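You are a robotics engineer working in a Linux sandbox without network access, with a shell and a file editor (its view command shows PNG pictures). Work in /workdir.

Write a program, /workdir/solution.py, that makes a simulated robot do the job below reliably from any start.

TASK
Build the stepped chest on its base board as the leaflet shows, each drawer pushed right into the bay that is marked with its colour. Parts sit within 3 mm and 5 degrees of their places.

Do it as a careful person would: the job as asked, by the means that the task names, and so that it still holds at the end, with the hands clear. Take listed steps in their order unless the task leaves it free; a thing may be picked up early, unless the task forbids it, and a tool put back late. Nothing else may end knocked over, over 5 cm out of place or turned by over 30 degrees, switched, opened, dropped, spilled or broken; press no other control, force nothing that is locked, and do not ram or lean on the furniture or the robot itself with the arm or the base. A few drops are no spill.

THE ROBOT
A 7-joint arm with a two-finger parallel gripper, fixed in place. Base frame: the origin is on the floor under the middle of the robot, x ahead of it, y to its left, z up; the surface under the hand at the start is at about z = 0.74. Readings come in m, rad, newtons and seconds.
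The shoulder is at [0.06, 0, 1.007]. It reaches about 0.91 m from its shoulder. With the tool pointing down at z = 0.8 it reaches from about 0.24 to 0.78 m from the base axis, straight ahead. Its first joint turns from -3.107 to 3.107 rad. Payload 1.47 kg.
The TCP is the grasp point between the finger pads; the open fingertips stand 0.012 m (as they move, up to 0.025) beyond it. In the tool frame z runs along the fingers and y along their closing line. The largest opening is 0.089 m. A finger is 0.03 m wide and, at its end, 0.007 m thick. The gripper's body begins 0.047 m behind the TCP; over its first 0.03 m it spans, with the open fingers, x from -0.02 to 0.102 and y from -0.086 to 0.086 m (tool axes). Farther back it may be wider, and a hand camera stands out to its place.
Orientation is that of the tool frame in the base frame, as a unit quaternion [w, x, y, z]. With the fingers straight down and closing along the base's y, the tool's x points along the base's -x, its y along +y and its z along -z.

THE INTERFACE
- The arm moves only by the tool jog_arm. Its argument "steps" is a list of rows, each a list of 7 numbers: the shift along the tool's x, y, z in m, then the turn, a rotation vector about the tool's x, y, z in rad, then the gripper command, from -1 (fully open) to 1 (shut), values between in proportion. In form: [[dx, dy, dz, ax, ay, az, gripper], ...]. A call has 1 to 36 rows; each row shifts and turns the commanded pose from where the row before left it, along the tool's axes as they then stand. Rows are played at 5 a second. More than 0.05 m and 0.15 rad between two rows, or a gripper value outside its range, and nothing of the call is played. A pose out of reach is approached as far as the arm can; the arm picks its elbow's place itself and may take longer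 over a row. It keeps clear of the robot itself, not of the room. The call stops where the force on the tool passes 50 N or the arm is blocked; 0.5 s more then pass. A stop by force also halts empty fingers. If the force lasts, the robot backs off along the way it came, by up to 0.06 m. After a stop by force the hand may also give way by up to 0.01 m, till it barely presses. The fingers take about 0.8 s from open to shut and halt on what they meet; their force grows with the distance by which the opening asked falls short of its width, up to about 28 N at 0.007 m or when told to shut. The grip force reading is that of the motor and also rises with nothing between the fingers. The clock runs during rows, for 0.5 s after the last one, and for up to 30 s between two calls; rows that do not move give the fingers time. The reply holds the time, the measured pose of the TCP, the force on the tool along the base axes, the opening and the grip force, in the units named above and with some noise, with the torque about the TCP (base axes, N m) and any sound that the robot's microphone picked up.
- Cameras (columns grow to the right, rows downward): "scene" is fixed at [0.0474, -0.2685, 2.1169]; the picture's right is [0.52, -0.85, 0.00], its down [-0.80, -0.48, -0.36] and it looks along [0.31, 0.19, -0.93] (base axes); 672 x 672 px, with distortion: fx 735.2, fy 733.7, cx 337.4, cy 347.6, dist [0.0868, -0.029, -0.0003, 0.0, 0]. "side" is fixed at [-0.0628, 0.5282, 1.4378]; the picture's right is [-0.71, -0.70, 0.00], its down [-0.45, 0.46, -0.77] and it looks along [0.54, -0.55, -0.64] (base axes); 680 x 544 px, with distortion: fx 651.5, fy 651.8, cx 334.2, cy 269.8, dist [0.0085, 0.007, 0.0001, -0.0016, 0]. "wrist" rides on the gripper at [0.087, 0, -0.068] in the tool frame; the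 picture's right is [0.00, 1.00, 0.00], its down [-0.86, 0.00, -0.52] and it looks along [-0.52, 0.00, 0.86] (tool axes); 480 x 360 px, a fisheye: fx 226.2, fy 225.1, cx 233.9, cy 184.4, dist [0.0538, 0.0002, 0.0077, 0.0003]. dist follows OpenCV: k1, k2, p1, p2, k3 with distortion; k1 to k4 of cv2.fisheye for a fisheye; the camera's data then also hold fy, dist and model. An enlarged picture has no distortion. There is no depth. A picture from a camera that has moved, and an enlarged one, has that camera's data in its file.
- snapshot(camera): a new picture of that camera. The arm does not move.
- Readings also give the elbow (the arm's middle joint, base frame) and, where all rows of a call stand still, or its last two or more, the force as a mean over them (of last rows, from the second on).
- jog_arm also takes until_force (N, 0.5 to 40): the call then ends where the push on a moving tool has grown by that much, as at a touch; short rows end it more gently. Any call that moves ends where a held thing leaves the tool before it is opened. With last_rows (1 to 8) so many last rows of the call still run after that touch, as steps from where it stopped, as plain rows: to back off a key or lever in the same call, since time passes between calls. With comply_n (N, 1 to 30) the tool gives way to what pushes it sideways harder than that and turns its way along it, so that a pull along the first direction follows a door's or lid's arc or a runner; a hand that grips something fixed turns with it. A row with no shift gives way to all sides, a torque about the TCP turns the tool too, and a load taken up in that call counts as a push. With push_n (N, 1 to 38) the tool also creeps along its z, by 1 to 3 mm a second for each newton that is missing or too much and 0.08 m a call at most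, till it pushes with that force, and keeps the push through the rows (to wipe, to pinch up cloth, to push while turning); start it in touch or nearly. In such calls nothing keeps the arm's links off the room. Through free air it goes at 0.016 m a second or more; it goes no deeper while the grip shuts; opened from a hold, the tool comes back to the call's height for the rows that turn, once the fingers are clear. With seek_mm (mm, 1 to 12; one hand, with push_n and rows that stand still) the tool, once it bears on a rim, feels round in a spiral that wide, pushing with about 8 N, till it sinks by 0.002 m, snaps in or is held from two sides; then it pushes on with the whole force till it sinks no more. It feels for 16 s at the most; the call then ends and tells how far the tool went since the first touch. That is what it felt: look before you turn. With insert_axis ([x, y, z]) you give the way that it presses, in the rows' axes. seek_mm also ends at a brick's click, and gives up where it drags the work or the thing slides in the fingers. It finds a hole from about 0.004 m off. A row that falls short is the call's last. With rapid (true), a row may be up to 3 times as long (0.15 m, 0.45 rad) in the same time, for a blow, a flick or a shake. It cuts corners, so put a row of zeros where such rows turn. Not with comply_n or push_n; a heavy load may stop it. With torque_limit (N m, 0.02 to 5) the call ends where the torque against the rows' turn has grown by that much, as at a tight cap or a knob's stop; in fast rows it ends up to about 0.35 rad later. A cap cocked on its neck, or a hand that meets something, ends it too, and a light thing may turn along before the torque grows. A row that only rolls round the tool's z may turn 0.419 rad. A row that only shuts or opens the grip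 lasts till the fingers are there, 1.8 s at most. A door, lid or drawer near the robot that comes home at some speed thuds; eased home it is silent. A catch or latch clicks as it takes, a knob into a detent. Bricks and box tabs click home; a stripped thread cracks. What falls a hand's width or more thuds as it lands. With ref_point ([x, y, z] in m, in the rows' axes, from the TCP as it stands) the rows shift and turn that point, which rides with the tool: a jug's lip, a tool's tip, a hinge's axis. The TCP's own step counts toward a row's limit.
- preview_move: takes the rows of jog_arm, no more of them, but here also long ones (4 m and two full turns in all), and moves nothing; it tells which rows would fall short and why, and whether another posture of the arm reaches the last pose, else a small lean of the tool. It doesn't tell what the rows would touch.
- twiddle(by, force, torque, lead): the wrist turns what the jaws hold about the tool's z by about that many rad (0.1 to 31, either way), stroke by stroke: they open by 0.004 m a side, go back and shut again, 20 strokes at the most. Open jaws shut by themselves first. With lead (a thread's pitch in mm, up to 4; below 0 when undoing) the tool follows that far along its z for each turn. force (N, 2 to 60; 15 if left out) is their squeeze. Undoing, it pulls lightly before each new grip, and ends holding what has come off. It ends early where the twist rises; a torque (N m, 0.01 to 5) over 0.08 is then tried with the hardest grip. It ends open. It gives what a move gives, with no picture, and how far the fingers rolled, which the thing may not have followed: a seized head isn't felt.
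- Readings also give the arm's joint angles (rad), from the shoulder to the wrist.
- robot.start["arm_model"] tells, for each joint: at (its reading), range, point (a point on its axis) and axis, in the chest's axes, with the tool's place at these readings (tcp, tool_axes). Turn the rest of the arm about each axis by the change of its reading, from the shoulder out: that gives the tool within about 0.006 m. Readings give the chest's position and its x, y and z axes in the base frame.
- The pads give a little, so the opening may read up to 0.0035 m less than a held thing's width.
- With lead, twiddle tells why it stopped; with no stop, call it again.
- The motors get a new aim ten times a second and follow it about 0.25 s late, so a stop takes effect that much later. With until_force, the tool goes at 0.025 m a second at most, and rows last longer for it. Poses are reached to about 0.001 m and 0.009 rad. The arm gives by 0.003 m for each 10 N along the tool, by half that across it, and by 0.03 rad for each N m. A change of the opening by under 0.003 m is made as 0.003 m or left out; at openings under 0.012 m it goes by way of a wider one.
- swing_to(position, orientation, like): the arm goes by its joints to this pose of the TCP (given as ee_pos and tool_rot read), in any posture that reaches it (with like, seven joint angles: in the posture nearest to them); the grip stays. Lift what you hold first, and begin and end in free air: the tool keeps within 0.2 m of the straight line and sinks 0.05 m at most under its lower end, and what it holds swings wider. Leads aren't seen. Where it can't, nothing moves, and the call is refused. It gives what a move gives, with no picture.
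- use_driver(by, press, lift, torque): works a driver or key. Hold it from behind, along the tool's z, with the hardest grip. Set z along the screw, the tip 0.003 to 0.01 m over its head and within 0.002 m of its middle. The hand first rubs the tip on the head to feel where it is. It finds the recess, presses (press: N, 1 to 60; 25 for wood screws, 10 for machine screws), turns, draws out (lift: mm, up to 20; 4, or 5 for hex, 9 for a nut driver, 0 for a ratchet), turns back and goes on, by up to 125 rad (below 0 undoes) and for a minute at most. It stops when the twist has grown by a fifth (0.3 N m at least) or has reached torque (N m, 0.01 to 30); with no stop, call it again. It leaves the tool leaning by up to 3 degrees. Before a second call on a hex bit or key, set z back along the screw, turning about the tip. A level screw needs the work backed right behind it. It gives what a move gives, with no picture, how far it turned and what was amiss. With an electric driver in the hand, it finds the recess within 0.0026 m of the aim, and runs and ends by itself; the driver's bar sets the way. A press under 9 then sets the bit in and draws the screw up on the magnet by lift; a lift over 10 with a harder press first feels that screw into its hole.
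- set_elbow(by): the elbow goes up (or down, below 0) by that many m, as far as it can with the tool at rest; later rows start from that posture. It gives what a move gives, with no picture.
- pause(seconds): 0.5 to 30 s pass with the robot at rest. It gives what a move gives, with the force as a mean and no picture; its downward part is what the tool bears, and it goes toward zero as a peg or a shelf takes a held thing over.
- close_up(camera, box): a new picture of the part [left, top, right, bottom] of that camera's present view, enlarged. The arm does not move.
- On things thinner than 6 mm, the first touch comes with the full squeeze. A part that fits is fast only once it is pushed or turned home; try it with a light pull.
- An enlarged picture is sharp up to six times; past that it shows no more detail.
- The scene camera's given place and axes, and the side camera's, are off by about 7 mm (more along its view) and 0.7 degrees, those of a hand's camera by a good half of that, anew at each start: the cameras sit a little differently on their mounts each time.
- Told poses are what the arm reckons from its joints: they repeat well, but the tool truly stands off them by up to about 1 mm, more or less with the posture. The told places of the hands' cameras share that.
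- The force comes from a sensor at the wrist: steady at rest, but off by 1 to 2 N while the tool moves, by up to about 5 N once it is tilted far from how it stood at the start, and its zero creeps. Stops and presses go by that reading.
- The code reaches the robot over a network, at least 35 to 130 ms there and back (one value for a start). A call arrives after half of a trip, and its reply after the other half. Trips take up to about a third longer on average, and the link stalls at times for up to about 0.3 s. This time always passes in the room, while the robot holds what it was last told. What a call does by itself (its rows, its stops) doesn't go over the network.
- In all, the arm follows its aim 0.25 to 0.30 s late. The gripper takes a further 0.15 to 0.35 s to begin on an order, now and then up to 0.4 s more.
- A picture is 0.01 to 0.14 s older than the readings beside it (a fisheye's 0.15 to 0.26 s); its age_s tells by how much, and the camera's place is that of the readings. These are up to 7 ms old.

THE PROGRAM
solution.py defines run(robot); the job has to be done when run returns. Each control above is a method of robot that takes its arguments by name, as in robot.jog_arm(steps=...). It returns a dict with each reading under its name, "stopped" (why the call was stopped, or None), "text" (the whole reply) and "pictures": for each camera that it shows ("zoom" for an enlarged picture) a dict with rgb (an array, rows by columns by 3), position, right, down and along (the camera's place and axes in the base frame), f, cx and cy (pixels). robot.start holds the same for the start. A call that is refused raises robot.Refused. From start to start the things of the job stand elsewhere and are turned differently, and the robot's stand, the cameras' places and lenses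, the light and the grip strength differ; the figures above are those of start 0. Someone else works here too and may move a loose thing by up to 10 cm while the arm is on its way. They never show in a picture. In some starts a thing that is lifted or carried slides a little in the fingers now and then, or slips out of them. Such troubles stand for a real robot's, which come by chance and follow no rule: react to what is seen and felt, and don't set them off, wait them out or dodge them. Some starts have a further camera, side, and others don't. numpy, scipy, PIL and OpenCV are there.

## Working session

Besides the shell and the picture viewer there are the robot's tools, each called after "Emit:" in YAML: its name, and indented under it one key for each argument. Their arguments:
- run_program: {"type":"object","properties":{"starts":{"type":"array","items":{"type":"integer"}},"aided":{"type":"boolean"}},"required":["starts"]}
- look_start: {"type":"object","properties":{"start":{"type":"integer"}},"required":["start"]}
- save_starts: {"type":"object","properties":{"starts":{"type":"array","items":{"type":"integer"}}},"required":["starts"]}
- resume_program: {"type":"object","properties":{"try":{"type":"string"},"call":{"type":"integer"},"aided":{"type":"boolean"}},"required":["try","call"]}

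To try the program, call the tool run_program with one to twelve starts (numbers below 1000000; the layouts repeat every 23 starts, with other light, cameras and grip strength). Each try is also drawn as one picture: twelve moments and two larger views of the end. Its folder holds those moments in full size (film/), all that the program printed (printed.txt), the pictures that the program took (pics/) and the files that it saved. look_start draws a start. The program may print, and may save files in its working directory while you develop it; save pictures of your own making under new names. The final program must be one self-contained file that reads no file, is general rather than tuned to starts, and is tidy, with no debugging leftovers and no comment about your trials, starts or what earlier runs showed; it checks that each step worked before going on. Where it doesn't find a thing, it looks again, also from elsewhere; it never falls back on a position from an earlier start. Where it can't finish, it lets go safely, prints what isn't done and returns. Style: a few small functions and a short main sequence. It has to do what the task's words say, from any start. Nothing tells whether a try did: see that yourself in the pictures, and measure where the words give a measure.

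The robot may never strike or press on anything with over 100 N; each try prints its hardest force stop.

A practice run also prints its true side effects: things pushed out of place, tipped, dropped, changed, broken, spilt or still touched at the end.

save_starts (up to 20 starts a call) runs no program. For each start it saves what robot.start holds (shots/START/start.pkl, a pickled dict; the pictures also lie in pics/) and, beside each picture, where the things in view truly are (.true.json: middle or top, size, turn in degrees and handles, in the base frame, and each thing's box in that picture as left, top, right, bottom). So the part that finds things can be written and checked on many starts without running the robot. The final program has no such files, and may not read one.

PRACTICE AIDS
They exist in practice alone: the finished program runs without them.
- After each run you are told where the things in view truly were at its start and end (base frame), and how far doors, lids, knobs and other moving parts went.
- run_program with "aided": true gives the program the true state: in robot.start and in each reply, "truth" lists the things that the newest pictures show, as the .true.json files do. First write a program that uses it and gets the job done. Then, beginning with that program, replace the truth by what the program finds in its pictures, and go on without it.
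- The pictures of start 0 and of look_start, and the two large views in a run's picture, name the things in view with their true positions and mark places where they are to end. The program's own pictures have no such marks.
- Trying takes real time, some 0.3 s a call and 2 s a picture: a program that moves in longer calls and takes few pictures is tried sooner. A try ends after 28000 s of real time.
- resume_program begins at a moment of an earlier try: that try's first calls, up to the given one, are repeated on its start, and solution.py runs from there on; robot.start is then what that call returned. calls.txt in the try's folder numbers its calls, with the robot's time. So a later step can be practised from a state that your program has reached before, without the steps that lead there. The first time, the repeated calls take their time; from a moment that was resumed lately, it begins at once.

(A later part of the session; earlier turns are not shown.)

```bash
cd /workdir; cat skills.py; cat build.py devrun.py mk.sh
```

```text
from handling import *


# ---------------------------------------------------------------- the kinds of parts

LEANS = (0, 0.18, 0.35, 0.5, 0.65, 0.8)
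FRONT, RIGHT, LEFT = -np.pi / 2, 0, np.pi
UP, OUT = (0, 0, 1), (0, -1, 0)


def bay_sides(bench, place):
    """The two uprights of the bay at that place."""
    return [thing for thing in bench.built[:4] if abs((inv(place) @ thing.pose)[0, 3]) < 40 * MM]


def fit_upright(bench, part, place):
    take(bench, part, place, [pinch((0, 0, part.shape.size[2] - 7.5), 18, 9, FRONT, lean) for lean in LEANS], 35)
    insert(bench, place, [Thing("base board", BASE, bench.chest)], UP, (0, 0, -12), 12, -1.5)
    let_go(bench.arm, (0, 0, 45))


def fit_panel(bench, part, place):
    take(bench, part, place, [pinch((2, 0, part.shape.size[2]), 16, 4, RIGHT, lean) for lean in LEANS], 40)
    entry = ROOFS[max(0, BAYS.index(part.place[0]) - 1)]
    insert(bench, place, bay_sides(bench, place), UP, (0, 0, 0), entry, -1.5, (0, 45, 0))
    let_go(bench.arm, (0, 0, 45))


def fit_crest(bench, part, place):
    take(bench, part, place, [pinch((0, 0, 23), 13 - 8 * lean, 6, side, lean) for lean in LEANS for side in (RIGHT, LEFT)], 30)
    guides = [thing for thing in bench.built if thing.shape is WIDE_TOP]
    insert(bench, place, guides, UP, (0, 0, -7.5), 7.5, -1.5, (0, 30, 0))
    let_go(bench.arm, (0, 0, 45))


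def fit_wide_top(bench, part, place):
    take(bench, part, place, [pinch((0, 25, 8), 7.5, 68.7, FRONT)], 25)
    insert(bench, place, bay_sides(bench, place), UP, (0, 0, 0), 7.5, -1.5)
    let_go(bench.arm, (0, 0, 45))


def press_down(bench, place):
    """Presses on a top board beside its slot, and rubs it about till it sinks if it rides on the tenon."""
    arm, tip = bench.arm, place @ pinch((10, 0, 8), 0, 0, FRONT).pose
    arm.set_opening(0, wait=False)
    arm.go(shift(z=14) @ tip)
    arm.press((0, 0, -15), 2, 3)
    print(f"high {(arm.pose - tip)[2, 3] / MM:.1f}", end=" ")  # DEBUG
    if (arm.pose - tip)[2, 3] > 2.5 * MM:
        arm.move(rest=10, push_n=8, seek_mm=4)
        print(f"sought {(arm.pose - tip)[:3, 3] / MM}", arm.reply["stopped"], end=" ")  # DEBUG
    arm.glide((0, 0, 20), speed=10, rest=0)


def fit_narrow_top(bench, part, place):
    """The taller upright leaves no room for a finger, so the board is set down behind its place and pushed home."""
    arm = bench.arm
    take(bench, part, place, [pinch((0, 50, 8), 11, 57.8, FRONT)], 25)
    insert(bench, place @ shift(0.7, 12.5), bay_sides(bench, place), UP, (0, 0, 0), 12, 7.5, (14, 0, 0))
    let_go(arm, (0, 0, 20))
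    pusher = place @ pinch((2, 46.9 + 15 - 1, 8), 10, 24, FRONT).pose
    arm.go(pusher @ shift(-23, 0, -22), rest=0)
    arm.set_opening(24)
    arm.go(pusher @ shift(-23), speed=10)
    arm.move(pusher, speed=2, until_force=3, rest=2)
    arm.go(pusher @ shift(-5), pusher @ shift(-5, 0, -30), rest=0)
    press_down(bench, place)
    arm.go(pusher @ shift(-5, 0, -45), rest=2)


def push_home(bench, part, place, face, distance):
    """Pushes a part's point face (mm) to its place with the edges of the fingertips."""
    arm, out = bench.arm, bench.chest[:3, :3] @ OUT
    pusher = place @ corner_pinch(face, 20, FRONT, 0.25).pose
    start = shift(*out * (distance + 22)) @ pusher
    if arm.pose[2, 3] > 1.02:
        arm.set_opening(20, wait=False)
        arm.travel(start)
    arm.go(start, speed=15, rest=0)
    arm.set_opening(20)
    for force in (2.5, 5):
        arm.move(pusher, speed=3, until_force=force, rest=2)
        left = (arm.pose - pusher)[:3, 3] @ out / MM
        print(f"push {left:.1f}", *[np.round(arm.reply["force"])] * bool(arm.reply["stopped"]), end=" ")  # DEBUG
        if left < 2.5:
            break
    arm.go(shift(*out * (30 + max(left, 0))) @ pusher, speed=10, rest=0)
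    arm.set_opening(70)
    if left > 3:
        bench.stock.insert(0, Thing(part.name, part.shape, shift(*out * left) @ place))
        raise Trouble("it does not slide home")


def sticking_out(bench, part, place):
    """How far (mm) such a part sticks out of its bay, if one lies there; it then leaves the stock."""
    for thing in bench.find(part.name):
        for T in part.shape.alike(thing.pose):
            x, y, z, *turns = step_between(place, T) / MM
            if -62 < y < 3 and np.hypot(x, z) < 4 and np.linalg.norm(turns) < 100:
                bench.forget(thing)
                return -y
    return None


def fit_shelf(bench, part, place):
    distance = sticking_out(bench, part, place)
    if distance is None:
        distance = 20
        take(bench, part, place, [corner_pinch((0, -25.5, -2), 52.8, FRONT, 0.25)], 25)
        insert(bench, place @ shift(z=0.3), bay_sides(bench, place), OUT, (0, 39.5, 3), 80, distance)
        let_go(bench.arm, bench.chest[:3, :3] @ OUT * 25)
    push_home(bench, part, place, (0, -39.5, 1), distance)


def fit_drawer(bench, part, place):
    """The fingertips push beside the knob, at a height where the hand clears the boards above."""
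    distance, lowest = sticking_out(bench, part, place), part.place[2] == 0
    if distance is None:
        distance = 40 if lowest else 25
        take(bench, part, place, [corner_pinch((0, 19, 15), 46.6, FRONT, 0.25)], 30)
        insert(bench, place @ shift(z=2), bay_sides(bench, place), OUT, (0, 78, 0), 80, distance)
        let_go(bench.arm, bench.chest[:3, :3] @ OUT * 40)
    push_home(bench, part, place, (0, 0, 28 if lowest and part.place[0] < BAYS[2] else 12), distance)


# ---------------------------------------------------------------- the job

def offset_from(place, shape, T):
    """How far (mm) the corners of the shape at T are from their places."""
    return min(np.linalg.norm(apply(P, shape.corners) - apply(place, shape.corners), axis=1).max() for P in shape.alike(T)) / MM


def borne_out(bench, shape, place, views):
    """Whether the pictures show the shape in that place."""
    T, support = refine(views, shape, place, (0.7, 0.5, 0.3, 3, 3, 10) if shape is SHELF else (1, 1, 2, 20, 20, 20),
                        (2, 1.2, 0.7, 0.7), bench.solids())
    print(f"ok {support:.2f} {offset_from(place, shape, T):.1f}", end=" ")  # DEBUG
    return support > (0.85 if shape in (NARROW_TOP, WIDE_TOP) else 0.6 + 0.1 * (len(views) > 1)) and offset_from(place, shape, T) < 3


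def in_place(bench, part, place):
    """Looks whether the part sits in its place, in doubt from all sides; a drawer is told by the colour of its front."""
    corners = apply(place, part.shape.corners)
    view = bench.eye.look(corners, 10)
    if part.shape is DRAWER:
        differences = np.linalg.norm(bench.marks - colour_along([view], place, (-20, 0, 8), (20, 0, 8)), axis=1)
        print(differences.round(), end="")  # DEBUG
        return DRAWER_NAMES[differences.argmin()] == part.name
    return borne_out(bench, part.shape, place, [view]) or borne_out(
        bench, part.shape, place, look_around(bench.arm, bench.eye, corners.mean(0), np.ptp(corners, axis=0) / MM / 2 + 10))


def already_there(bench, part, place):
    """Whether a part that got away has dropped right into its place; it then leaves the stock."""
    for thing in bench.find(part.name):
        if offset_from(place, part.shape, thing.pose) < 2.5:
            bench.forget(thing)
            return True
    return False


def back_off(bench):
    """After a mishap: puts down what is still held, or takes the empty fingers away and looks round there."""
    arm = bench.arm
    bench.last_seen = arm.pose[:3, 3]
    if arm.holding:
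        return unload(bench, neatly=arm.dice.random() < 0.7)
    arm.set_opening(arm.opening + 8)
    arm.move(arm.aim @ shift(z=-30), speed=10, until_force=10)
    arm.set_opening(FULL_OPENING, wait=False)
    bench.hunt(bench.last_seen, SURE)


def try_to_fit(bench, part, place):
    """Returns whether the part is then seen in its place; if not, it is looked for from all sides."""
    part.fit(bench, part, place)
    if in_place(bench, part, place):
        return True
    print(f"\n!! {part.name}: not seen in place @{bench.arm.robot.n}  ", end=" ")  # DEBUG
    back_off(bench)
    if bench.lacks(part.name):
        bench.examine(part.name, part.shape, place)
    return False


def fit(bench, part):
    """Fits one part, and tries again from wherever it has got to if that goes wrong."""
    place, trouble = bench.chest @ shift(*part.place), None
    for _ in range(12):
        try:
            if trouble:
                back_off(bench)
            trouble = None
            if already_there(bench, part, place) or try_to_fit(bench, part, place):
                bench.wanted.remove(part)
                bench.built.append(Thing(part.name, part.shape, place))
                return
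        except (Trouble, bench.arm.robot.Refused) as reason:
            trouble = reason
            print(f"\n!! {part.name}: {trouble} @{bench.arm.robot.n} w{bench.arm.opening:.1f}", (apply(inv(bench.chest), bench.arm.pose[:3, 3]) * 1e3).round(), end=" ")  # DEBUG
    raise Lost(trouble or "it is not seen in its place")


PLAN = [Part(name, shape, (x, 0, 0), fit_upright) for (name, shape), x in zip(UPRIGHTS.items(), COLUMNS)]
PLAN += [Part(name, shape, (x, 37.3, 0), fit_panel) for (name, shape), x in zip(PANELS.items(), BAYS)]
PLAN += [Part("narrow top board", NARROW_TOP, (BAYS[bay] + 5.55, 0, ROOFS[bay]), fit_narrow_top) for bay in (2, 1)]
PLAN += [Part("wide top board", WIDE_TOP, (BAYS[0], 0, ROOFS[0]), fit_wide_top)]
PLAN += [Part("shelf board", SHELF, (BAYS[bay], -4.5, ROOFS[level]), fit_shelf) for bay, level in ((0, 2), (0, 1), (1, 2))]
PLAN += [Part(name, DRAWER, (BAYS[bay], -42.7, z), fit_drawer) for bay, name in enumerate(DRAWER_NAMES) for z in FLOORS[:3 - bay]]
PLAN += [Part("crest strip", CREST, (BAYS[0], 28, ROOFS[0] + 8), fit_crest)]


def finish(bench):
    """Puts down what the hand still holds and takes the hand clear."""
    arm = bench.arm
    with suppress(Trouble, Lost, arm.robot.Refused):
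        if arm.holding:
            unload(bench, neatly=False)
    with suppress(Trouble, arm.robot.Refused):
        if arm.holding:
            arm.glide((0, 0, -300), speed=5, until_force=4)
            let_go(arm, (0, 0, 30))
        arm.travel(pose([0.42, 0, 1.1]) @ hand(0))


def run(robot):
    bench = Bench(Arm(robot), PLAN)
    try:
        bench.take_stock()
        for part in PLAN:
            fit(bench, part)
    except (Trouble, Lost, robot.Refused) as reason:
        print(f"Stopped at the {bench.wanted[0].name}: {reason}. Not fitted:", ", ".join(part.name for part in bench.wanted))
    finish(bench)
"""concatenates the modules into final.py"""
import re
head,body=[],[]
for m in 'core vision hunt bench handling skills'.split():
    for l in open(f'/workdir/{m}.py').read().split('\n'):
        if l.endswith('# DEBUG') or re.match(r'from \w+ import \*',l): continue
        (head if re.match(r'(from|import) |"""Builds',l) else body).append(l)
doc=head.pop(0)
std=sorted(l for l in head if l.split()[1] in('collections','contextlib','itertools'))
rest=sorted((l for l in head if l not in std),key=lambda l:(l.startswith('from'),l))
t='\n'.join([doc,*std,'',*rest,*body]).rstrip()+'\n'
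t=re.sub(r'\n{4,}','\n\n\n',t)
open('/workdir/final.py','w').write(t);compile(t,'final','exec');print(len(t.split('\n')),'lines')
"""development hooks: logs every fit with its pictures"""
import sys,pickle,copy,traceback,time
sys.path.insert(0,'/workdir')
import numpy as np
import core,vision
np.set_printoptions(suppress=True,precision=1,linewidth=200)
LOG=[];VIEWS=[];EXTRA=[]
_refine=vision.refine
def refine(views,shape,T,*a,**k):
    o=_refine(views,shape,T,*a,**k)
    if len(views)<=2 or 'examine' in [f.name for f in traceback.extract_stack(limit=3)]:
        ids=[]
        for v in views:
            if not any(v is w for w in VIEWS): VIEWS.append(v)
            ids.append([v is w for w in VIEWS].index(True))
        LOG.append(dict(who=sys._getframe(1).f_code.co_name,ids=ids,shape=shape,T0=T,T=o[0],sup=o[1],a=a,k=k))
    return o
vision.refine=refine
def bare(v):
    w=copy.copy(v);w.smooth=None;w.eye=copy.copy(v.eye);w.eye.arm=None;w.eye.lens=None;return w
def dump():
    P(open('log.pkl','wb')).dump((LOG,[bare(v) for v in VIEWS],[(n,p,[bare(v) for v in vs],s) for n,p,vs,s in EXTRA]))
def load(run):
    import glob,cv2
    L,V,X=U(open(glob.glob(f'/workdir/runs/{run}/log.pkl')[0],'rb')).load()
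    for v in V+[v for x in X or [] for v in x[2]]: v.smooth=cv2.GaussianBlur(np.sqrt(v.rgb.astype(np.float32)),(0,0),0.7)
    return L,V,X
class Counting:
    def __init__(s,robot,n=0):
        global CALLS;CALLS=open('trace.txt','w');s.__dict__.update(r=robot,n=n,start=robot.start,Refused=robot.Refused)
    def __getattr__(s,k):
        f=getattr(s.r,k)
        def g(*a,**kw):
            s.n+=1;r=f(*a,**kw)
            if 'ee_pos' in r and k!='close_up':
                who=[x.name for x in traceback.extract_stack()[-7:-1] if x.name not in('<genexpr>','move','go','g')][-3:]
                CALLS.write(f"{s.n} {k} {'/'.join(who)} p{(np.array(r['ee_pos'])*1e3).round(1)} q{' '.join(f'{x:.2f}' for x in r['joint angles'])} w{r['grip_width']*1e3:.1f} F{np.round(r['force'],1)} {r['stopped'] or ''} {r.get('sound','') or ''}\n");CALLS.flush()
            elif k=='preview_move' and 'fall short' in r['text']: CALLS.write(f"{s.n} {r['text'][:200]}\n")
            return r
        return g
def shapes():
    v=vision
    return [v.BASE,*v.UPRIGHTS.values(),*v.PANELS.values(),v.CREST,v.NARROW_TOP,v.WIDE_TOP,v.SHELF,v.DRAWER,v.UPRIGHT_RACK,v.PANEL_RACK,v.TABLE,v.LEAFLET,v.UNDERLAY,v.TOP_RAILS,v.SHELF_RAILS]
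class P(pickle.Pickler):
    def persistent_id(s,o):
        for i,x in enumerate(shapes()):
            if o is x: return i
class U(pickle.Unpickler):
    def persistent_load(s,i): return shapes()[i]
def save(bench,tag):
    import skills
    a=bench.arm
    st=dict(mount=(bench.eye.mount,bench.eye.readings),error=bench.eye.error,grip=a.grip,aim=a.aim,holding=a.holding,wanted=[skills.PLAN.index(p) for p in bench.wanted],start=dict(a.robot.start),
        extra={k:v for k,v in bench.__dict__.items() if k not in('arm','eye','wanted')})
    st['start']['pictures']={'wrist':st['start']['pictures']['wrist']}
    P(open(f'cp{tag}.pkl','wb')).dump(st)
def restore(robot,path):
    import skills
    st=U(open(path,'rb')).load();now=robot.start;robot.start=st['start']
    b=skills.Bench.__new__(skills.Bench);b.arm=core.Arm(robot);b.eye=core.Eye(b.arm)
    b.arm.read(now,False);b.arm.aim=st['aim'];b.arm.grip=st['grip'];b.arm.holding=st['holding'];b.eye.error=st['error']
    if 'mount' in st: b.eye.mount,b.eye.readings=st['mount']
    b.wanted=[skills.PLAN[i] for i in st['wanted']]
    b.failed=[];b.__dict__.update(st['extra']);return b
def drops(bench,table):
    """practice only: opens the fingers part of the way through a carry; table = {part index: share} or a probability"""
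    import handling
    rng=np.random.default_rng(int(abs(bench.chest[0,3])*1e7))
    if not isinstance(table,dict): table={k:rng.uniform(0,1) for k in range(20) if rng.uniform()<table}
    arm=bench.arm;go=arm.go
    def dropping(*path,**kw):
        k=len(bench.built)
        if sys._getframe(1).f_code.co_name=='carry' and k in table:
            go(*path[:1+int(table.pop(k)*(len(path)-1))],rest=0)
            arm.set_opening(arm.opening+10);arm.set_opening(0)
            raise core.Trouble('DROPPED')
        return go(*path,**kw)
    arm.go=dropping
#!/bin/bash
# mk.sh RESUME UNTIL DROP
sed -e "s|^RESUME=.*|RESUME=$1|" -e "s|^UNTIL=.*|UNTIL=${2:-20}|" -e "s|^DROP=.*|DROP=${3:-{\}}|" /workdir/dev_main.py > /workdir/solution.py; grep -E '^(RESUME|UNTIL|DROP)' /workdir/solution.py | tr '\n' ' '
```

```bash
cd /workdir; cat dev_main.py; for s in 47 49; do echo "== $s"; cut -c1-420 runs/037_start$s/dbg.txt; echo; done
```

```text
import sys,time
sys.path.insert(0,'/workdir')
import devrun
from skills import *
RESUME=None
UNTIL=20
DROP={}
def run(robot):
    robot=devrun.Counting(robot);out=sys.stdout;sys.stdout=open('dbg.txt','w',buffering=1)
    try:
        if RESUME: bench=devrun.restore(robot,'/workdir/runs/'+RESUME+'.pkl')
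        else: bench=Bench(Arm(robot),PLAN);bench.take_stock();devrun.save(bench,0);print(f'cp0@{robot.n}')
        devrun.drops(bench,DROP)
        for k,part in list(enumerate(PLAN))[len(bench.built):UNTIL]:
            fit(bench,part)
            devrun.save(bench,k+1)
            print(f' cp{k+1}@{robot.n} v{len(devrun.VIEWS)}')
    except (Trouble,Lost) as e: print('TROUBLE',e);devrun.save(bench,'x');print('cpx@',robot.n)
    finally:
        devrun.dump();print('cpu',round(time.process_time()));sys.stdout=out
        L=open('dbg.txt').read().split('\n');print('built',len(bench.built),'|',' | '.join(l[3:l.index('@')+5] for l in L if l.startswith('!!'))[:700],[l[l.index('TROUBLE'):] for l in L if 'TROUBLE' in l],L[-2])
== 47
  rack 0.92 0.93 0.82 0.87  rack 0.90 0.93 0.68 0.85  lacks [] spots 27
cp0@45
tall end  0.92 c16h0 held 0.63 SLID 0.94 [ 0.4  0.2 -2.6  3.2  0.2 -1.3] held 0.91 left 2.3 ok 0.86 0.9  cp1@68 v17
tall inne 0.91 c16h0 held 0.91 held 0.90 ok 0.86 0.5  cp2@95 v22
medium up 0.80 c24h40 
!! medium upright: it slipped out of the fingers @106 w0.0 [ 29.  -2. 116.] hunt0 0.73 exam 0.69 0.68 0.19 0.38 0.69 0.67 [30.  0. 38.] [0.0, -0.0, 1.0] hunt1 0.73 exam 0.67 0.62 0.29 0.36 0.68 0.54 [30.  0. 38.] [-0.0, -0.0, 1.0] hunt2 0.71 exam 0.71 0.67 0.19 0.35 0.71 0.71 [30.  0. 38.] [-0.0, -0.0, 1.0] hunt3 0.62 exam 0.54 0.32 0.34 0.37 0.47 0.54 [29. -2. 36.] [-0.02, 1.0, 0.02] hunt4 0.70 exam 0.67 0.47 0.31 0
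short upr 0.89 c25h20 held 0.57 SLID 0.86 [-0.3  0.2 -2.7  4.3 14.1 -5.7] held 0.80 left 2.1 ok 0.92 1.5  cp4@550 v78
tall back 0.54 c18h60 held 0.91 SLID 0.97 [ 1.1  0.2  0.7  0.6 -1.1 -3.5] held 0.99 ok 0.81 1.3  cp5@578 v83
medium ba 0.84 
!! medium back panel: it slipped out of the fingers @587 w0.0 [114. 158. 107.] hunt18 0.87 exam 0.83 0.83 0.82 0.84 0.82 0.21 [110. 159.  28.] [-0.0, 0.01, 1.0] medium ba 0.63 c16h0 held 0.92 SLID 0.99 [ 1.2  0.2  1.4  1.4 -4.8 -2.8] held 0.84 left 2.0 ok 0.81 0.5  cp6@645 v94
short bac 0.67 c16h0 held 0.89 SLID 0.97 [ 1.5  0.1  1.5  0.3 -7.6 -4.6] held 0.93 left 84.2 [ 0. -0.  0.] held 0.96 held 0.96 left 84.0 [ 0. -0.  0.] held 0.95 held 0.96 left 2.3 ok 0.95 0.3  cp7@689 v105
narrow to 0.99 c22h80 held 1.00 held 0.99 high -0.5 ok 1.00 1.4  cp8@719 v110
narrow to 0.99 c20h120 held 0.95 held 0.98 high -0.9 ok 1.00 1.3  cp9@752 v115
wide top  0.99 c28h-0 held 0.97 held 0.97 ok 0.99 1.8  cp10@774 v120
shelf boa 0.90 c16h0 held 0.95 held 0.98 left 58.5 [-0. -0. -0.] held 0.99 held 0.99 push -0.3 ok 1.00 0.4  cp11@819 v128
shelf boa 0.95 c25h0 held 1.00 held 0.98 push 0.5 ok 0.99 0.1  cp12@847 v133
shelf boa 0.95 
!! shelf board: it slipped out of the fingers @856 w44.9 [-346.  -57.   39.] hunt19 0.84 exam 0.84 0.76 0.76 0.84 0.83 0.83 [-345.  -12.    4.] [-0.01, 0.02, 1.0] shelf boa 0.58 c22h0 held 0.39 SLID 1.00 [  1.1  -2.4   1.4  26.4  10.  -30.2] held 1.00 push -0.1 ok 1.00 0.4  cp13@916 v144
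left bay  0.92 c21h20 
!! left bay drawer: DROPPED @929 w0.0 [304. -43.  66.] hunt20 0.99 exam 0.96 0.43 0.78 0.45 0.96 0.96 [297. -23.  -0.] [0.0, 0.01, 1.0] left bay  1.00 c21h20 held 0.89 held 0.96 push 0.3 [ 4. 14. 33.] cp14@994 v154
left bay  0.89 c18h0 held 1.00 held 0.95 push 0.9 [ 3. 14. 35.] cp15@1025 v158
left bay  0.86 c30h20 held 0.90 held 0.92 push -0.2 [ 3. 16. 38.] cp16@1052 v162
middle ba 0.90 c18h0 held 0.91 held 0.95 push -0.8 [23.  6. 28.] cp17@1078 v166
middle ba 0.91 c26h0 held 0.93 held 0.88 push 0.4 [25.  8. 31.] cp18@1106 v170
right bay 0.87 c23h0 held 0.72 SLID 0.92 [ -0.   -0.3  -0.4 -27.4   4.5   3.7] held 0.99 push -0.0 [53. 46. 16.] cp19@1134 v174

== 49
  rack 0.97 0.96 0.88 0.88  rack 0.94 0.95 0.65 0.85  lacks [] spots 30
cp0@45
tall end  0.83 c15h0 held 0.89 held 0.88 ok 0.92 0.7  cp1@66 v17
tall inne 0.76 c17h0 held 0.87 held 0.87 left 13.2 [ 1. -2. -0.] held 0.90 held 0.92 ok 0.87 0.9  cp2@100 v25
medium up 0.91 c22h40 
!! medium upright: DROPPED @113 w0.0 [-267.  168.  164.] hunt0 0.79 exam 0.72 0.65 0.51 0.56 0.53 0.68 [-271.  168.   40.] [0.01, 0.0, 1.0] exam 0.84 0.67 0.56 0.47 0.84 0.61 [-268.  170.   40.] [-0.01, -0.01, 1.0] medium up 0.89 c22h20 held 0.80 SLID 0.86 [ 0.2  0.7 -0.6  9.6  3.4  8. ] held 0.88 ok 0.90 1.3  cp3@181 v41
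short upr 0.87 c23h20 held 0.59 SLID 0.91 [ 0.5  0.6 -2.3 26.  -0.8  9.1] held 0.86 left 10.9 [ 1. -1. -0.] held 0.89 held 0.87 SLID 0.95 [-0.3  0.2 -0.   1.4  4.9  6.5] ok 0.94 0.9  cp4@212 v49
tall back 0.94 c24h60 
!! tall back panel: it slipped out of the fingers @222 w0.0 [-55.  81. 273.] hunt1 0.94 exam 0.88 0.85 0.88 0.86 0.89 0.89 [ 26. 135. -15.] [-0.04, -1.0, -0.0] 
  restage w52 lean 0.04 0.00 to [ 20. 150. -16.] [ 0. -1.  0.] @254 tall back 0.71 w-7.2 
!! tall back panel: the fingers did not close on it @263 w45.2 [ 57. 161.   9.] hunt2 0.87 exam 0.84 0.90 0.83 0.90 0.84 0.84 [ 26. 134. -15.] [-0.03, -1.0, -0.0] 
  restage w52 lean 0.03 0.00 to [ 20. 150. -16.] [ 0. -1.  0.] @296 tall back 0.71 w-7.9 
!! tall back panel: the fingers did not close on it @305 w44.5 [ 49. 154.   9.] hunt3 0.86 exam 0.85 0.89 0.85 0.90 0.85 0.85 [ 27. 133. -15.] [0.03, -1.0, 0.0] 
  restage w52 lean 0.03 0.00 to [ 20. 150. -16.] [ 0. -1.  0.] @338 tall back 0.77 w-6.9 
!! tall back panel: the fingers did not close on it @347 w45.5 [  1. 119.   9.] hunt4 0.88 exam 0.75 0.80 0.76 0.81 0.75 0.75 [ 27. 133. -14.] [-0.0, -1.0, -0.02] 
  restage w52 lean 0.40 0.38 to [ 20. 150. -16.] [ 0. -1.  0.] @380 tall back 0.78 w-7.7 
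!! tall back panel: the fingers did not close on it @387 w44.7 [ 54. 152.  13.] hunt5 0.91 exam 0.85 0.86 0.87 0.85 0.84 0.85 [ 25. 136. -15.] [0.02, 1.0, -0.0] 
  restage w52 lean 0.20 0.20 to [ 20. 150. -16.] [0. 1. 0.] @420 tall back 0.72 w-7.7 
!! tall back panel: the fingers did not close on it @427 w44.7 [ 62. 164.  12.] hunt6 0.93 exam 0.80 0.77 0.80 0.77 0.79 0.80 [ 27. 132. -15.] [-0.02, 1.0, -0.0] 
  restage w52 lean 0.02 0.00 to [ 20. 150. -16.] [0. 1. 0.] @460 tall back 0.81 c31h20long held 0.69 SLID 0.86 [-0.2  0.1 -0.4  7.9 -3.7 10.9] room -1.8 held 0.79 exam 0.72 0.86 0.72 0.87 0.72 0.72 [ 20. 150. -15.] [0.02, -1.0, -0.0] 
  restage w52 lean 0.40 1.16 to [317. 108.  49.] [-0. -0. -1.] @503 tall back 0.92 c18h80 held 0.95 held 0.84 left 2.3 exam 0.83 0.75 0.78 0.82 0.56 0.87 [318. 107.  50.] [0.0, 0.02, -1.0] tall back 0.93 c24h60 held 0.94 held 0.90 left 2.4 ok 0.88 1.5  cp5@564 v107
medium ba 0.95 c21h0 
!! medium back panel: DROPPED @577 w0.0 [  3.  69. 221.] hunt7 0.90 exam 0.85 0.73 0.84 0.76 0.85 0.85 [ 32. 126. -15.] [0.03, -1.0, 0.0] 
  restage w52 lean 0.03 0.00 to [ 20. 150. -16.] [ 0. -1.  0.] @610 medium ba 0.95 c12h0 held 0.52 SLID 0.83 [-0.4  0.4  1.3  7.4 -9.3 17.8] room -1.5 held 0.86 left 2.1 exam 0.84 0.68 0.85 0.67 0.84 0.80 [ 19. 150. -16.] [0.03, -1.0, -0.0] 
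  restage w52 lean 0.40 1.16 to [248. 113.  29.] [ 0. -0. -1.] @654 medium ba 0.69 c17h0 held 0.70 SLID 0.99 [ 0.4  0.2 -0.9  0.6  2.  23.7] held 0.86 SLID 0.95 [ 0.   0.1  0.2 18.8 -5.6  2.9] again held 0.99 held 0.88 left 2.6 exam 0.87 0.84 0.82 0.85 0.86 0.39 [248. 113.  30.] [0.01, -0.01, -1.0] medium ba 0.95 c21h0 held 0.91 held 0.89 SLID 0.96 [   8.2    0.5   -2.3    6.1 -100.7    6.5] again held 0.94 held 0.91
short bac 0.86 c22h0 
!! short back panel: DROPPED @744 w0.0 [ 96.  71. 142.] hunt8 0.87 exam 0.79 0.83 0.74 0.85 0.79 0.78 [108.  99. -14.] [-0.05, -1.0, 0.01] 
  restage w52 lean 0.05 0.01 to [-60. 150. -16.] [ 0. -1.  0.] @777 short bac 0.65 w-7.2 
!! short back panel: the fingers did not close on it @786 w45.2 [108. 108.   9.] hunt9 0.91 exam 0.77 0.83 0.75 0.87 0.77 0.78 [112.  98. -14.] [-0.02, -1.0, -0.0] 
  restage w52 lean 0.60 0.60 to [-60. 150. -16.] [ 0. -1.  0.] @819 short bac 0.89 c12h40 held 0.71 SLID 0.82 [  0.5  -0.4   0.3 -32.4 -21.4 -14.8] room -3.6 held 0.89 left 4.0 [ 1. -1.  0.] exam 0.78 0.74 0.77 0.75 0.82 0.78 [-61. 150. -14.] [0.01, -1.0, 0.03] 
  restage w52 lean 1.00 0.60 to [387. 104.  17.] [ 0. -0. -1.] @857 short bac 0.81 c26h20 held 0.69 SLID 0.95 [ -0.6  -0.7   0.  -82.8   5.    7.8] held 0.68 SLID 0.94 [  0.2   2.3   4.2 167.   -0.6   3.6] again held 0.67 SLID 0.97 [ 0.1  0.7  3.7 28.6 -4.  -3.3] held 0.95 exam 0.69 0.71 0.69 0.69 0.69 0.47 [386. 105.  18.] [0.01, 0.02, 1.0] short bac 0.86 c22h0 held 0.82 SLID 0.94 [  1.2   0.5  -0.5  -3.7 -18.    0.
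narrow to 1.00 c30h20 held 0.99 held 0.99 high 0.1 ok 1.00 1.5  cp8@972 v183
narrow to 1.00 c18h100 held 0.96 held 0.98 high 0.0 ok 0.99 0.7  cp9@1003 v188
wide top  1.00 c27h0 held 0.98 held 1.00 ok 1.00 1.4  cp10@1029 v193
shelf boa 0.95 
!! shelf board: the fingers met something @1036 w65.3 [-396.  -45.   16.] hunt10 0.90 exam 0.87 0.93 0.93 0.87 0.87 0.79 [-408.   -1.    6.] [0.0, -0.0, 1.0] shelf boa 0.95 c17h0 held 0.75 SLID 0.95 [  0.4  -0.1  -2.2 -57.    1.8  -1.3] held 0.98 push 0.2 ok 0.85 0.5  cp11@1100 v204
```

```bash
cd /workdir; for s in 54 56; do echo "== $s"; cut -c1-420 runs/037_start$s/dbg.txt; echo; done; ls runs/037_start56
```

```text
== 54
  rack 0.89 0.94 0.84 0.85  rack 0.94 0.97 0.68 0.79  lacks [] spots 29
cp0@46
tall end  0.69 c13h0 held 0.80 SLID 0.91 [ 0.5  0.1 -1.4  1.2 -1.3  0.9] held 0.84 ok 0.86 0.4  cp1@67 v17
tall inne 0.67 c15h0 held 0.86 held 0.82 ok 0.85 0.8  cp2@93 v22
medium up 0.72 c21h40 
!! medium upright: DROPPED @106 w0.0 [  5.  91. 165.] hunt0 0.54 hunt1 0.54 hunt2 0.92 exam 0.87 0.48 0.43 0.45 0.87 0.87 [-23. 214.  26.] [-0.0, -1.0, -0.0] 
  restage w82 lean 0.40 1.17 to [-420.  150.  -12.] [-1.  0.  0.] @169 medium up 0.82 c26h20 held 0.81 held 0.87 exam 0.00 0.00 0.00 0.00 0.00 0.00 hunt3 0.93 exam 0.83 0.28 0.38 0.66 0.83 0.83 [-418.  149.  -12.] [-1.0, -0.0, -0.09] 
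  restage w30 lean 1.00 0.66 to [-204.  177.   40.] [-0. -0.  1.] @243 medium up 0.84 w-9.5 
!! medium upright: the fingers did not close on it @252 w20.5 [-362.  117.    7.] hunt4 0.88 exam 0.88 0.28 0.13 0.68 0.88 0.88 [-426.  158.  -12.] [-1.0, -0.0, -0.09] 
  restage w30 lean 1.00 0.66 to [-204.  177.   40.] [-0. -0.  1.] @285 medium up 0.78 c15h20 held 0.38 SLID 0.86 [  5.   -0.9   0.5  -8.8 -57.9  -0.7] held 0.90 exam 0.90 0.68 0.55 0.49 0.90 0.89 [-205.  178.   38.] [0.0, -0.0, 1.0] medium up 0.84 c19h40 held 0.87 held 0.86 ok 0.81 0.9  cp3@345 v56
short upr 0.71 c20h20 held 0.82 held 0.83 SLID 0.92 [ 0.1  0.4 -1.2 -3.5 -1.7  1.2] again held 0.85 SLID 0.97 [ 0.1  0.4 -1.3 -3.6 -1.   3.1] held 0.94 ok 0.92 1.1  cp4@381 v63
tall back 0.78 c19h60 held 0.84 SLID 0.94 [ 0.7  0.3  0.1 -0.5  2.  -1.9] held 0.95 ok 1.00 2.3  cp5@403 v68
medium ba 0.88 c16h0 held 0.94 held 0.86 SLID 0.97 [ 0.8  0.1  0.5  0.4 -3.  -4.5] again held 0.96 held 0.94 ok 0.93 1.1  cp6@436 v75
short bac 0.73 c16h0 held 0.63 SLID 0.93 [ 3.9  0.5  0.6  5.6 -2.  -6.2] held 0.93 left 84.0 [-0.  0.  0.] held 0.92 held 0.91 left 2.1 ok 0.89 0.9  cp7@473 v83
narrow to 1.00 c19h80 
!! narrow top board: DROPPED @486 w0.0 [ -98. -133.  126.] hunt5 0.96 exam 0.95 0.90 0.59 0.60 0.95 0.95 [-109. -184.    6.] [0.0, -0.0, 1.0] narrow to 0.95 c18h80 held 0.89 held 0.89 high -0.3 ok 1.00 1.4  cp8@549 v94
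narrow to 1.00 c19h100 held 0.89 SLID 1.00 [ -0.3  -0.6  -0.4  -5.    2.2 -15.2] held 1.00 high -0.4 ok 1.00 1.0  cp9@580 v99
wide top  1.00 c24h0 
!! wide top board: DROPPED @593 w0.0 [-90.   8. 167.] gone shelf board hunt6 0.93 exam 0.99 0.76 0.97 0.78 0.99 0.99 [-158.  -23.   10.] [-0.24, 0.08, 0.97] hunt6 0.83 exam 0.78 0.79 0.79 0.79 0.78 0.80 [-200.  -41.    6.] [0.01, -0.02, 1.0] 
  drag [ 28. -11.   0.] 
!! wide top board: it had to be drawn into the open @647 w0.0 [-146.    4.   64.] gone shelf board hunt7 0.96 exam 0.98 0.78 0.98 0.78 0.98 0.98 [-145.    5.    6.] [-0.23, -0.0, 0.97] hunt7 0.85 exam 0.94 0.87 0.87 0.94 0.94 0.91 [-198.  -29.    6.] [-0.0, 0.09, 1.0] 
  drag [60.  0.  0.] 
!! wide top board: it had to be drawn into the open @701 w0.0 [-145.   85.   51.] gone shelf board hunt8 0.95 exam 0.97 0.75 0.95 0.76 0.97 0.97 [-150.   48.   -6.] [0.2, 0.03, 0.98] hunt8 0.93 exam 0.86 0.87 0.87 0.86 0.85 0.80 [-197.  -21.    6.] [0.02, -0.54, -0.84] 
  restage w69 lean 0.28 0.23 to [-320. -147.    6.] [ 0. -0.  1.] @749 wide top  1.00 c15h60 held 0.98 held 1.00 left 1.5 [-0.  0. -0.] exam 0.99 0.76 0.96 0.79 0.99 0.99 [-320. -146.    6.] [-0.0, 0.01, 1.0] wide top  1.00 c23h20 held 0.95 held 0.94 ok 0.95 0.8  cp10@811 v143
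shelf boa 1.00 c16h20 held 1.00 held 0.99 push 0.6 ok 0.92 0.1  cp11@838 v148
shelf boa 0.95 c21h20 held 1.00 held 1.00 push 0.6 ok 0.99 0.2  cp12@869 v153

  restage w53 lean 0.02 0.57 to [-280.  -26.    5.] [ 0.  0. -1.] @869 shelf boa 0.42 c7h0 held 0.36 SLID 0.90 [  -0.2    8.1   -1.  -145.1  -12.8   -2.6] room -7.2 held 0.97 left 7.0 [-0. -0.  1.] exam 0.97 0.99 0.99 0.97 0.98 0.97 [-280.  -25.    5.] [0.0, 0.0, 1.0] shelf boa 0.97 c19h0 held 0.53 SLID 0.99 [-1.   0.5  0.9 16.7 -9.  34.1] held 1.00 push 0.4 ok 0.85 0.0  cp13@931 v166
left bay  0.85 c22h20 
!! left bay drawer: DROPPED @944 w0.0 [ -58. -136.   66.] hunt9 0.89 exam 0.93 0.40 0.65 0.49 0.93 0.93 [-59. -99.   9.] [0.0, 0.29, 0.96] 
!! left bay drawer: the arm did not arrive (out of reach) @980 w58.4 [ -60. -135.  125.] left bay  0.88 c14h40 
!! left bay drawer: the arm did not arrive (out of reach) @1008 w46.7 [ -58. -137.   42.] c14h140 
!! left bay drawer: the arm did not arrive (out of reach) @1010 w46.7 [ 173. -191.   23.] c3h20 held 0.09 SLID 0.39 [ -0.4  -2.6   5.2 -99.8   4.9   9.8] SLID 0.50 [  -0.1   -2.5    6.6 -184.5    2.9   -2.7] SLID 1.00 [  0.2   3.    8.1 249.3   1.4  -0.9] held 0.88 exam 0.87 0.32 0.74 0.35 0.87 0.87 [ 173. -154.    0.] [-0.0, 0.01, 1.0] left bay  0.93 c14h40 
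!! left bay drawer: the arm did not arrive (out of reach) @1048 w46.7 [ -56. -135.   40.] c14h140 
!! left bay drawer: the arm did not arrive (out of reach) @1050 w46.7 [ 173. -188.   26.] c3h20 held 0.22 SLID 0.36 [  -0.1   -5.4    5.1 -105.3    3.    -1.9] SLID 0.46 [  0.   -0.5   9.9 -93.6   2.9  -1.9] SLID 0.99 [  0.1   3.5   7.3 349.6   3.1   0. ] held 1.00 exam 0.82 0.36 0.74 0.40 0.82 0.83 [ 173. -153.    0.] [0.0, 0.01, 1.0] left bay  0.93 c14h40 
!! left bay drawer: the arm did not arrive (out of reach) @1088 w46.7

== 56
  rack 0.94 0.94 0.85 0.91  rack 0.64 0.92 0.79 0.81  lacks [] spots 30
cp0@46
tall end  0.68 c20h0 held 0.77 held 0.86 left 2.1 ok 0.79 0.9  cp1@67 v17
tall inne 0.70 c17h0 held 0.79 held 0.86 ok 0.86 1.1  cp2@90 v22
medium up 0.78 c26h80 held 0.72 held 0.68 SLID 0.78 [-0.7 -1.   2.  21.8  6.7 14.8] again held 0.66 SLID 0.75 [-0.6 -0.8  1.6 17.9  5.1 13.9] SLID 0.86 [-0.5 -0.8  1.6 18.   2.7 14.5] held 0.75 SLID 0.85 [ 0.2 -0.1 -0.3 -6.4 -3.   1.9] left 20.5 [-0. -0.  0.] held 0.81 SLID 0.85 [-0.2 -0.4  0.7  5.9 -1.9  6. ] held 0.74 SLID 0.81 [-0.4 -0.5  1.2 14.7  2.2  4.5] again held 0.84 held 0.63 SLID 0.82 [-0.4 -0.4  1.2 16.1
!! medium upright: it did not go in @257 w8.7 [ 30.  -0. 109.] c24h80 held 0.74 SLID 0.84 [  0.1   0.6  -1.2 -16.9  -2.    1. ] held 0.75 SLID 0.84 [-0.2 -0.   0.  -0.8  1.8  2.8] left 18.3 [ 0. -1.  0.] held 0.79 held 0.82 left 8.6 exam 0.59 0.53 0.38 0.45 0.48 0.71 [-287.  225.   44.] [0.01, -0.01, 1.0] medium up 0.73 c24h40 held 0.78 held 0.87 left 9.3 [ 0. -1.  1.] held 0.88 held 0.89 left 9.7 [ 0. -1.  0.] held 
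short upr 0.85 c24h60 held 0.83 held 0.82 SLID 0.90 [ 0.1  1.4 -0.7  2.4 -2.3  1.9] again held 0.89 held 0.88 left 14.5 [-0.  0.  0.] held 0.84 SLID 0.89 [ 0.2  1.1 -0.5  0.8 -4.4 -0.4] held 0.94 ok 0.95 1.0  cp4@477 v129
tall back 0.81 c22h60 held 0.87 SLID 0.95 [ -0.2   0.5  -4.3   3.9 -74.  -12.3] room -2.6 held 0.85 SLID 0.93 [  3.7  -0.1   1.1  -2.3 -22.4   0.6] again held 0.93 held 0.72 SLID 0.88 [ 3.6  0.2 -5.1  1.4 -0.8  7.3] again held 0.93 ok 0.80 1.2  cp5@526 v137
medium ba 0.87 c19h0 
!! medium back panel: DROPPED @539 w0.0 [  1.  71. 183.] hunt0 0.89 exam 0.85 0.76 0.85 0.76 0.85 0.85 [ -2. 111. -11.] [0.02, -0.99, 0.1] 
  drag [ 0. 60.  0.] 
!! medium back panel: it had to be drawn into the open @578 w0.0 [-71. 112.  37.] hunt1 0.81 exam 0.88 0.86 0.85 0.82 0.88 0.88 [-35. 113. -16.] [-0.02, -1.0, -0.0] 
  drag [42. 42.  0.] 
!! medium back panel: it had to be drawn into the open @617 w0.0 [-91. 168.  38.] hunt2 0.73 exam 0.64 0.72 0.67 0.71 0.59 0.64 [-60. 136. -15.] [-0.02, -1.0, -0.0] hunt3 0.86 exam 0.70 0.64 0.70 0.62 0.70 0.70 [-60. 136. -14.] [-0.01, -1.0, 0.05] hunt4 0.86 exam 0.84 0.77 0.83 0.78 0.84 0.84 [-60. 136. -15.] [0.01, -1.0, -0.0] 
  restage w52 lean 0.20 0.20 to [-100.  150.  -16.] [ 0. -1.  0.] @710 medium ba 0.73 w-8.1 
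!! medium back panel: the fingers did not close on it @717 w44.3 [-59. 138.  11.] hunt5 0.88 exam 0.69 0.61 0.69 0.60 0.69 0.69 [-57. 137. -14.] [-0.0, -1.0, 0.06] hunt6 0.87 exam 0.70 0.67 0.70 0.68 0.76 0.69 [-57. 136. -16.] [0.03, -1.0, 0.02] hunt7 0.90 exam 0.89 0.86 0.88 0.86 0.89 0.89 [-57. 136. -15.] [-0.01, -1.0, 0.0] 
  restage w52 lean 0.01 0.00 to [-100.  150.  -16.] [ 0. -1.  0.] @810 medium ba 0.79 w-7.4 
!! medium back panel: the fingers did not close on it @817 w45.0 [-57. 131.   9.] hunt8 0.83 exam 0.64 0.58 0.64 0.57 0.75 0.65 [-57. 136. -16.] [-0.02, -1.0, -0.02] hunt9 0.87 exam 0.65 0.62 0.66 0.62 0.74 0.65 [-57. 136. -15.] [-0.01, -1.0, -0.03] hunt10 0.80 exam 0.71 0.72 0.71 0.75 0.79 0.72 [-57. 136. -15.] [-0.01, -1.0, -0.03] 
  restage w52 lean 0.01 0.03 to [-100.  150.  -16.] [ 0. -1.  0.] @912 medium ba 0.83 c13h80 held 0.60 SLID 0.79 [  0.4   0.9  -0.6  16.6  -2.1 -10. ] room -1.7 held 0.83 exam 0.76 0.74 0.75 0.75 0.76 0.73 [-101.  150.  -15.] [-0.05, -1.0, 0.01] 
  restage w52 lean 0.40 1.16 to

cp0.pkl
cp1.pkl
cp2.pkl
cp3.pkl
cp4.pkl
cp5.pkl
dbg.txt
pics
printed.txt
solution.py
trace.txt
```

```bash
cd /workdir; awk '$1>=254 && $1<=264' runs/037_start49/trace.txt | cut -c1-200; echo; awk '$1>=460 && $1<=471' runs/037_start49/trace.txt | cut -c1-200; echo; awk '$1>=996 && $1<=1012' runs/037_start54/trace.txt | cut -c1-260; cat runs/037_start56/printed.txt | tail -5; ls runs/037_start56/pics | wc -l; du -sh runs; df -h /workdir | tail -1
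```

```text
255 swing_to grip/travel/swing p[ 609.8   10.6 1070.2] q-0.39 0.29 0.50 1.42 -0.13 1.47 -2.08 w88.7 F[ 0.5 -0.6  0.1]  
256 jog_arm grip/travel/dropping p[677.8  12.  919.6] q-0.32 0.61 0.48 1.40 -0.30 1.22 -1.99 w64.8 F[ 0.7 -0.3 -0.5]  
257 jog_arm grip/travel/dropping p[725.8  12.2 813.9] q-0.22 0.92 0.41 1.17 -0.37 1.16 -1.98 w64.8 F[ 0.3 -0.9 -0.2]  
259 jog_arm take/grip/dropping p[724.1  10.9 794.4] q-0.22 0.94 0.40 1.19 -0.38 1.11 -1.97 w64.8 F[ 0.7  0.3 -0.3]  
260 jog_arm fit_panel/take/grip p[724.3  12.4 764.4] q-0.22 0.98 0.39 1.20 -0.39 1.06 -1.97 w64.8 F[-0.1 -0.4 -0.2]  
261 jog_arm take/grip/set_opening p[724.2  12.4 764.2] q-0.22 0.98 0.39 1.20 -0.39 1.06 -1.97 w56.8 F[-0.2 -0.4 -0.1]  
262 jog_arm grip/press/glide p[724.4  12.4 762.8] q-0.21 0.99 0.39 1.20 -0.39 1.06 -1.97 w56.8 F[-0.1 -0.9  0. ] stopped in row 4: the force on the tool changed by as much as was asked; the commanded 
263 jog_arm take/grip/set_opening p[726.2  13.  766.5] q-0.21 0.98 0.39 1.19 -0.39 1.06 -1.97 w45.2 F[ 1.2 -0.1  3.4]  
264 jog_arm fit/back_off/set_opening p[726.1  13.  766.7] q-0.21 0.98 0.39 1.19 -0.39 1.06 -1.97 w52.7 F[-0.1 -0.4 -0.6]  

461 swing_to grip/travel/swing p[ 609.4   22.9 1070. ] q-0.28 0.27 0.39 1.43 -0.10 1.46 -2.07 w88.7 F[-0.3 -0.5  0.1]  
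462 jog_arm grip/travel/dropping p[668.8  25.1 920.6] q-0.23 0.54 0.36 1.47 -0.21 1.18 -2.01 w64.8 F[ 1.  -0.5 -0.3]  
463 jog_arm grip/travel/dropping p[710.2  26.  813. ] q-0.17 0.82 0.31 1.32 -0.27 1.06 -2.00 w64.8 F[ 0.4 -0.6 -0.4]  
465 jog_arm take/grip/dropping p[708.7  26.2 792.6] q-0.17 0.85 0.30 1.34 -0.28 1.02 -1.99 w64.8 F[ 0.3 -0.1 -0.6]  
466 jog_arm fit_panel/take/grip p[708.9  25.6 762.8] q-0.16 0.89 0.29 1.34 -0.29 0.96 -1.98 w64.8 F[ 0.2 -0.2 -0.2]  
467 jog_arm take/grip/set_opening p[708.9  25.6 762.9] q-0.16 0.89 0.29 1.34 -0.29 0.96 -1.97 w58.0 F[ 0.4 -0.5 -0.4]  
468 jog_arm grip/press/glide p[708.9  25.6 761.8] q-0.16 0.90 0.29 1.34 -0.29 0.96 -1.97 w58.0 F[ 0.  -1.1  0.4] stopped in row 5: the force on the tool changed by as much as was asked; the commanded 
469 jog_arm take/grip/set_opening p[709.8  25.9 762.7] q-0.16 0.89 0.29 1.35 -0.29 0.95 -1.98 w52.7 F[-0.1 -0.6  2.1]  
470 jog_arm take/grip/dropping p[708.9  25.7 792.3] q-0.17 0.84 0.30 1.34 -0.28 1.01 -1.98 w52.7 F[ 0.1 -0.9 -0.5]  
471 would fall short: row 12, 13, 14, 15 (row 12: joint 7 at its end (1 is at the shoulder); short by 0.003 m and 0.122 rad; another posture of the arm reaches the last pose)

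996 swing_to look_around/travel/swing p[ 381.9  -75.3 1070. ] q-1.54 -0.93 0.81 2.16 0.62 1.70 2.43 w88.8 F[-0.2  0.1 -1. ]  
997 jog_arm look_around/travel/dropping p[ 380.8  -74.2 1070. ] q-1.54 -0.93 0.81 2.17 0.62 1.70 2.43 w88.8 F[-0.1  0.  -1.1]  
999 swing_to grip/travel/swing p[ 328.6 -310.  1069.9] q-0.86 -0.23 0.00 1.99 0.01 1.39 2.11 w88.8 F[ 0.1 -0.7 -1.1]  
1000 jog_arm grip/travel/dropping p[ 328.9 -309.5  920.3] q-0.85 -0.19 -0.07 2.41 0.16 0.86 1.96 w58.9 F[ 0.  -0.5 -0.8]  
1001 jog_arm grip/travel/dropping p[ 328.3 -310.   824.3] q-0.81 0.00 -0.10 2.54 0.44 0.53 1.67 w58.9 F[-0.2  0.1 -1.1]  
1003 jog_arm take/grip/dropping p[ 328.2 -311.   804.4] q-0.81 0.06 -0.10 2.54 0.50 0.47 1.62 w58.9 F[ 0.1 -0.2 -0.9]  
1004 jog_arm fit_drawer/take/grip p[ 328.  -311.3  774.2] q-0.81 0.15 -0.08 2.54 0.61 0.39 1.51 w58.9 F[ 0.   0.1 -0.9]  
1005 jog_arm take/grip/set_opening p[ 328.  -311.3  774.3] q-0.81 0.15 -0.08 2.54 0.61 0.39 1.51 w46.7 F[-0.1  0.1 -1. ]  
1006 jog_arm take/grip/dropping p[ 327.5 -311.4  804.3] q-0.80 0.06 -0.11 2.54 0.50 0.47 1.61 w46.7 F[ 0.   0.2 -1. ]  
1008 jog_arm insert/carry/dropping p[378.3 -72.2 800.5] q-0.47 -0.23 0.35 2.94 0.59 0.19 2.45 w46.7 F[-1.   0.6 10.8]  
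1010 jog_arm insert/carry/dropping p[ 323.7 -303.1  781.1] q-1.10 0.10 0.23 2.60 0.55 0.33 1.75 w46.7 F[-0.2 -0.1 -1.5]  
1012 jog_arm insert/carry/dropping p[ 328.  -304.2  788.8] q-1.09 0.08 0.22 2.60 0.52 0.35 1.79 w46.7 F[-0.1 -0.3 -1.5]  
552
5.4G	runs
/dev/vda        252G  6.9G   75G   9% /
```

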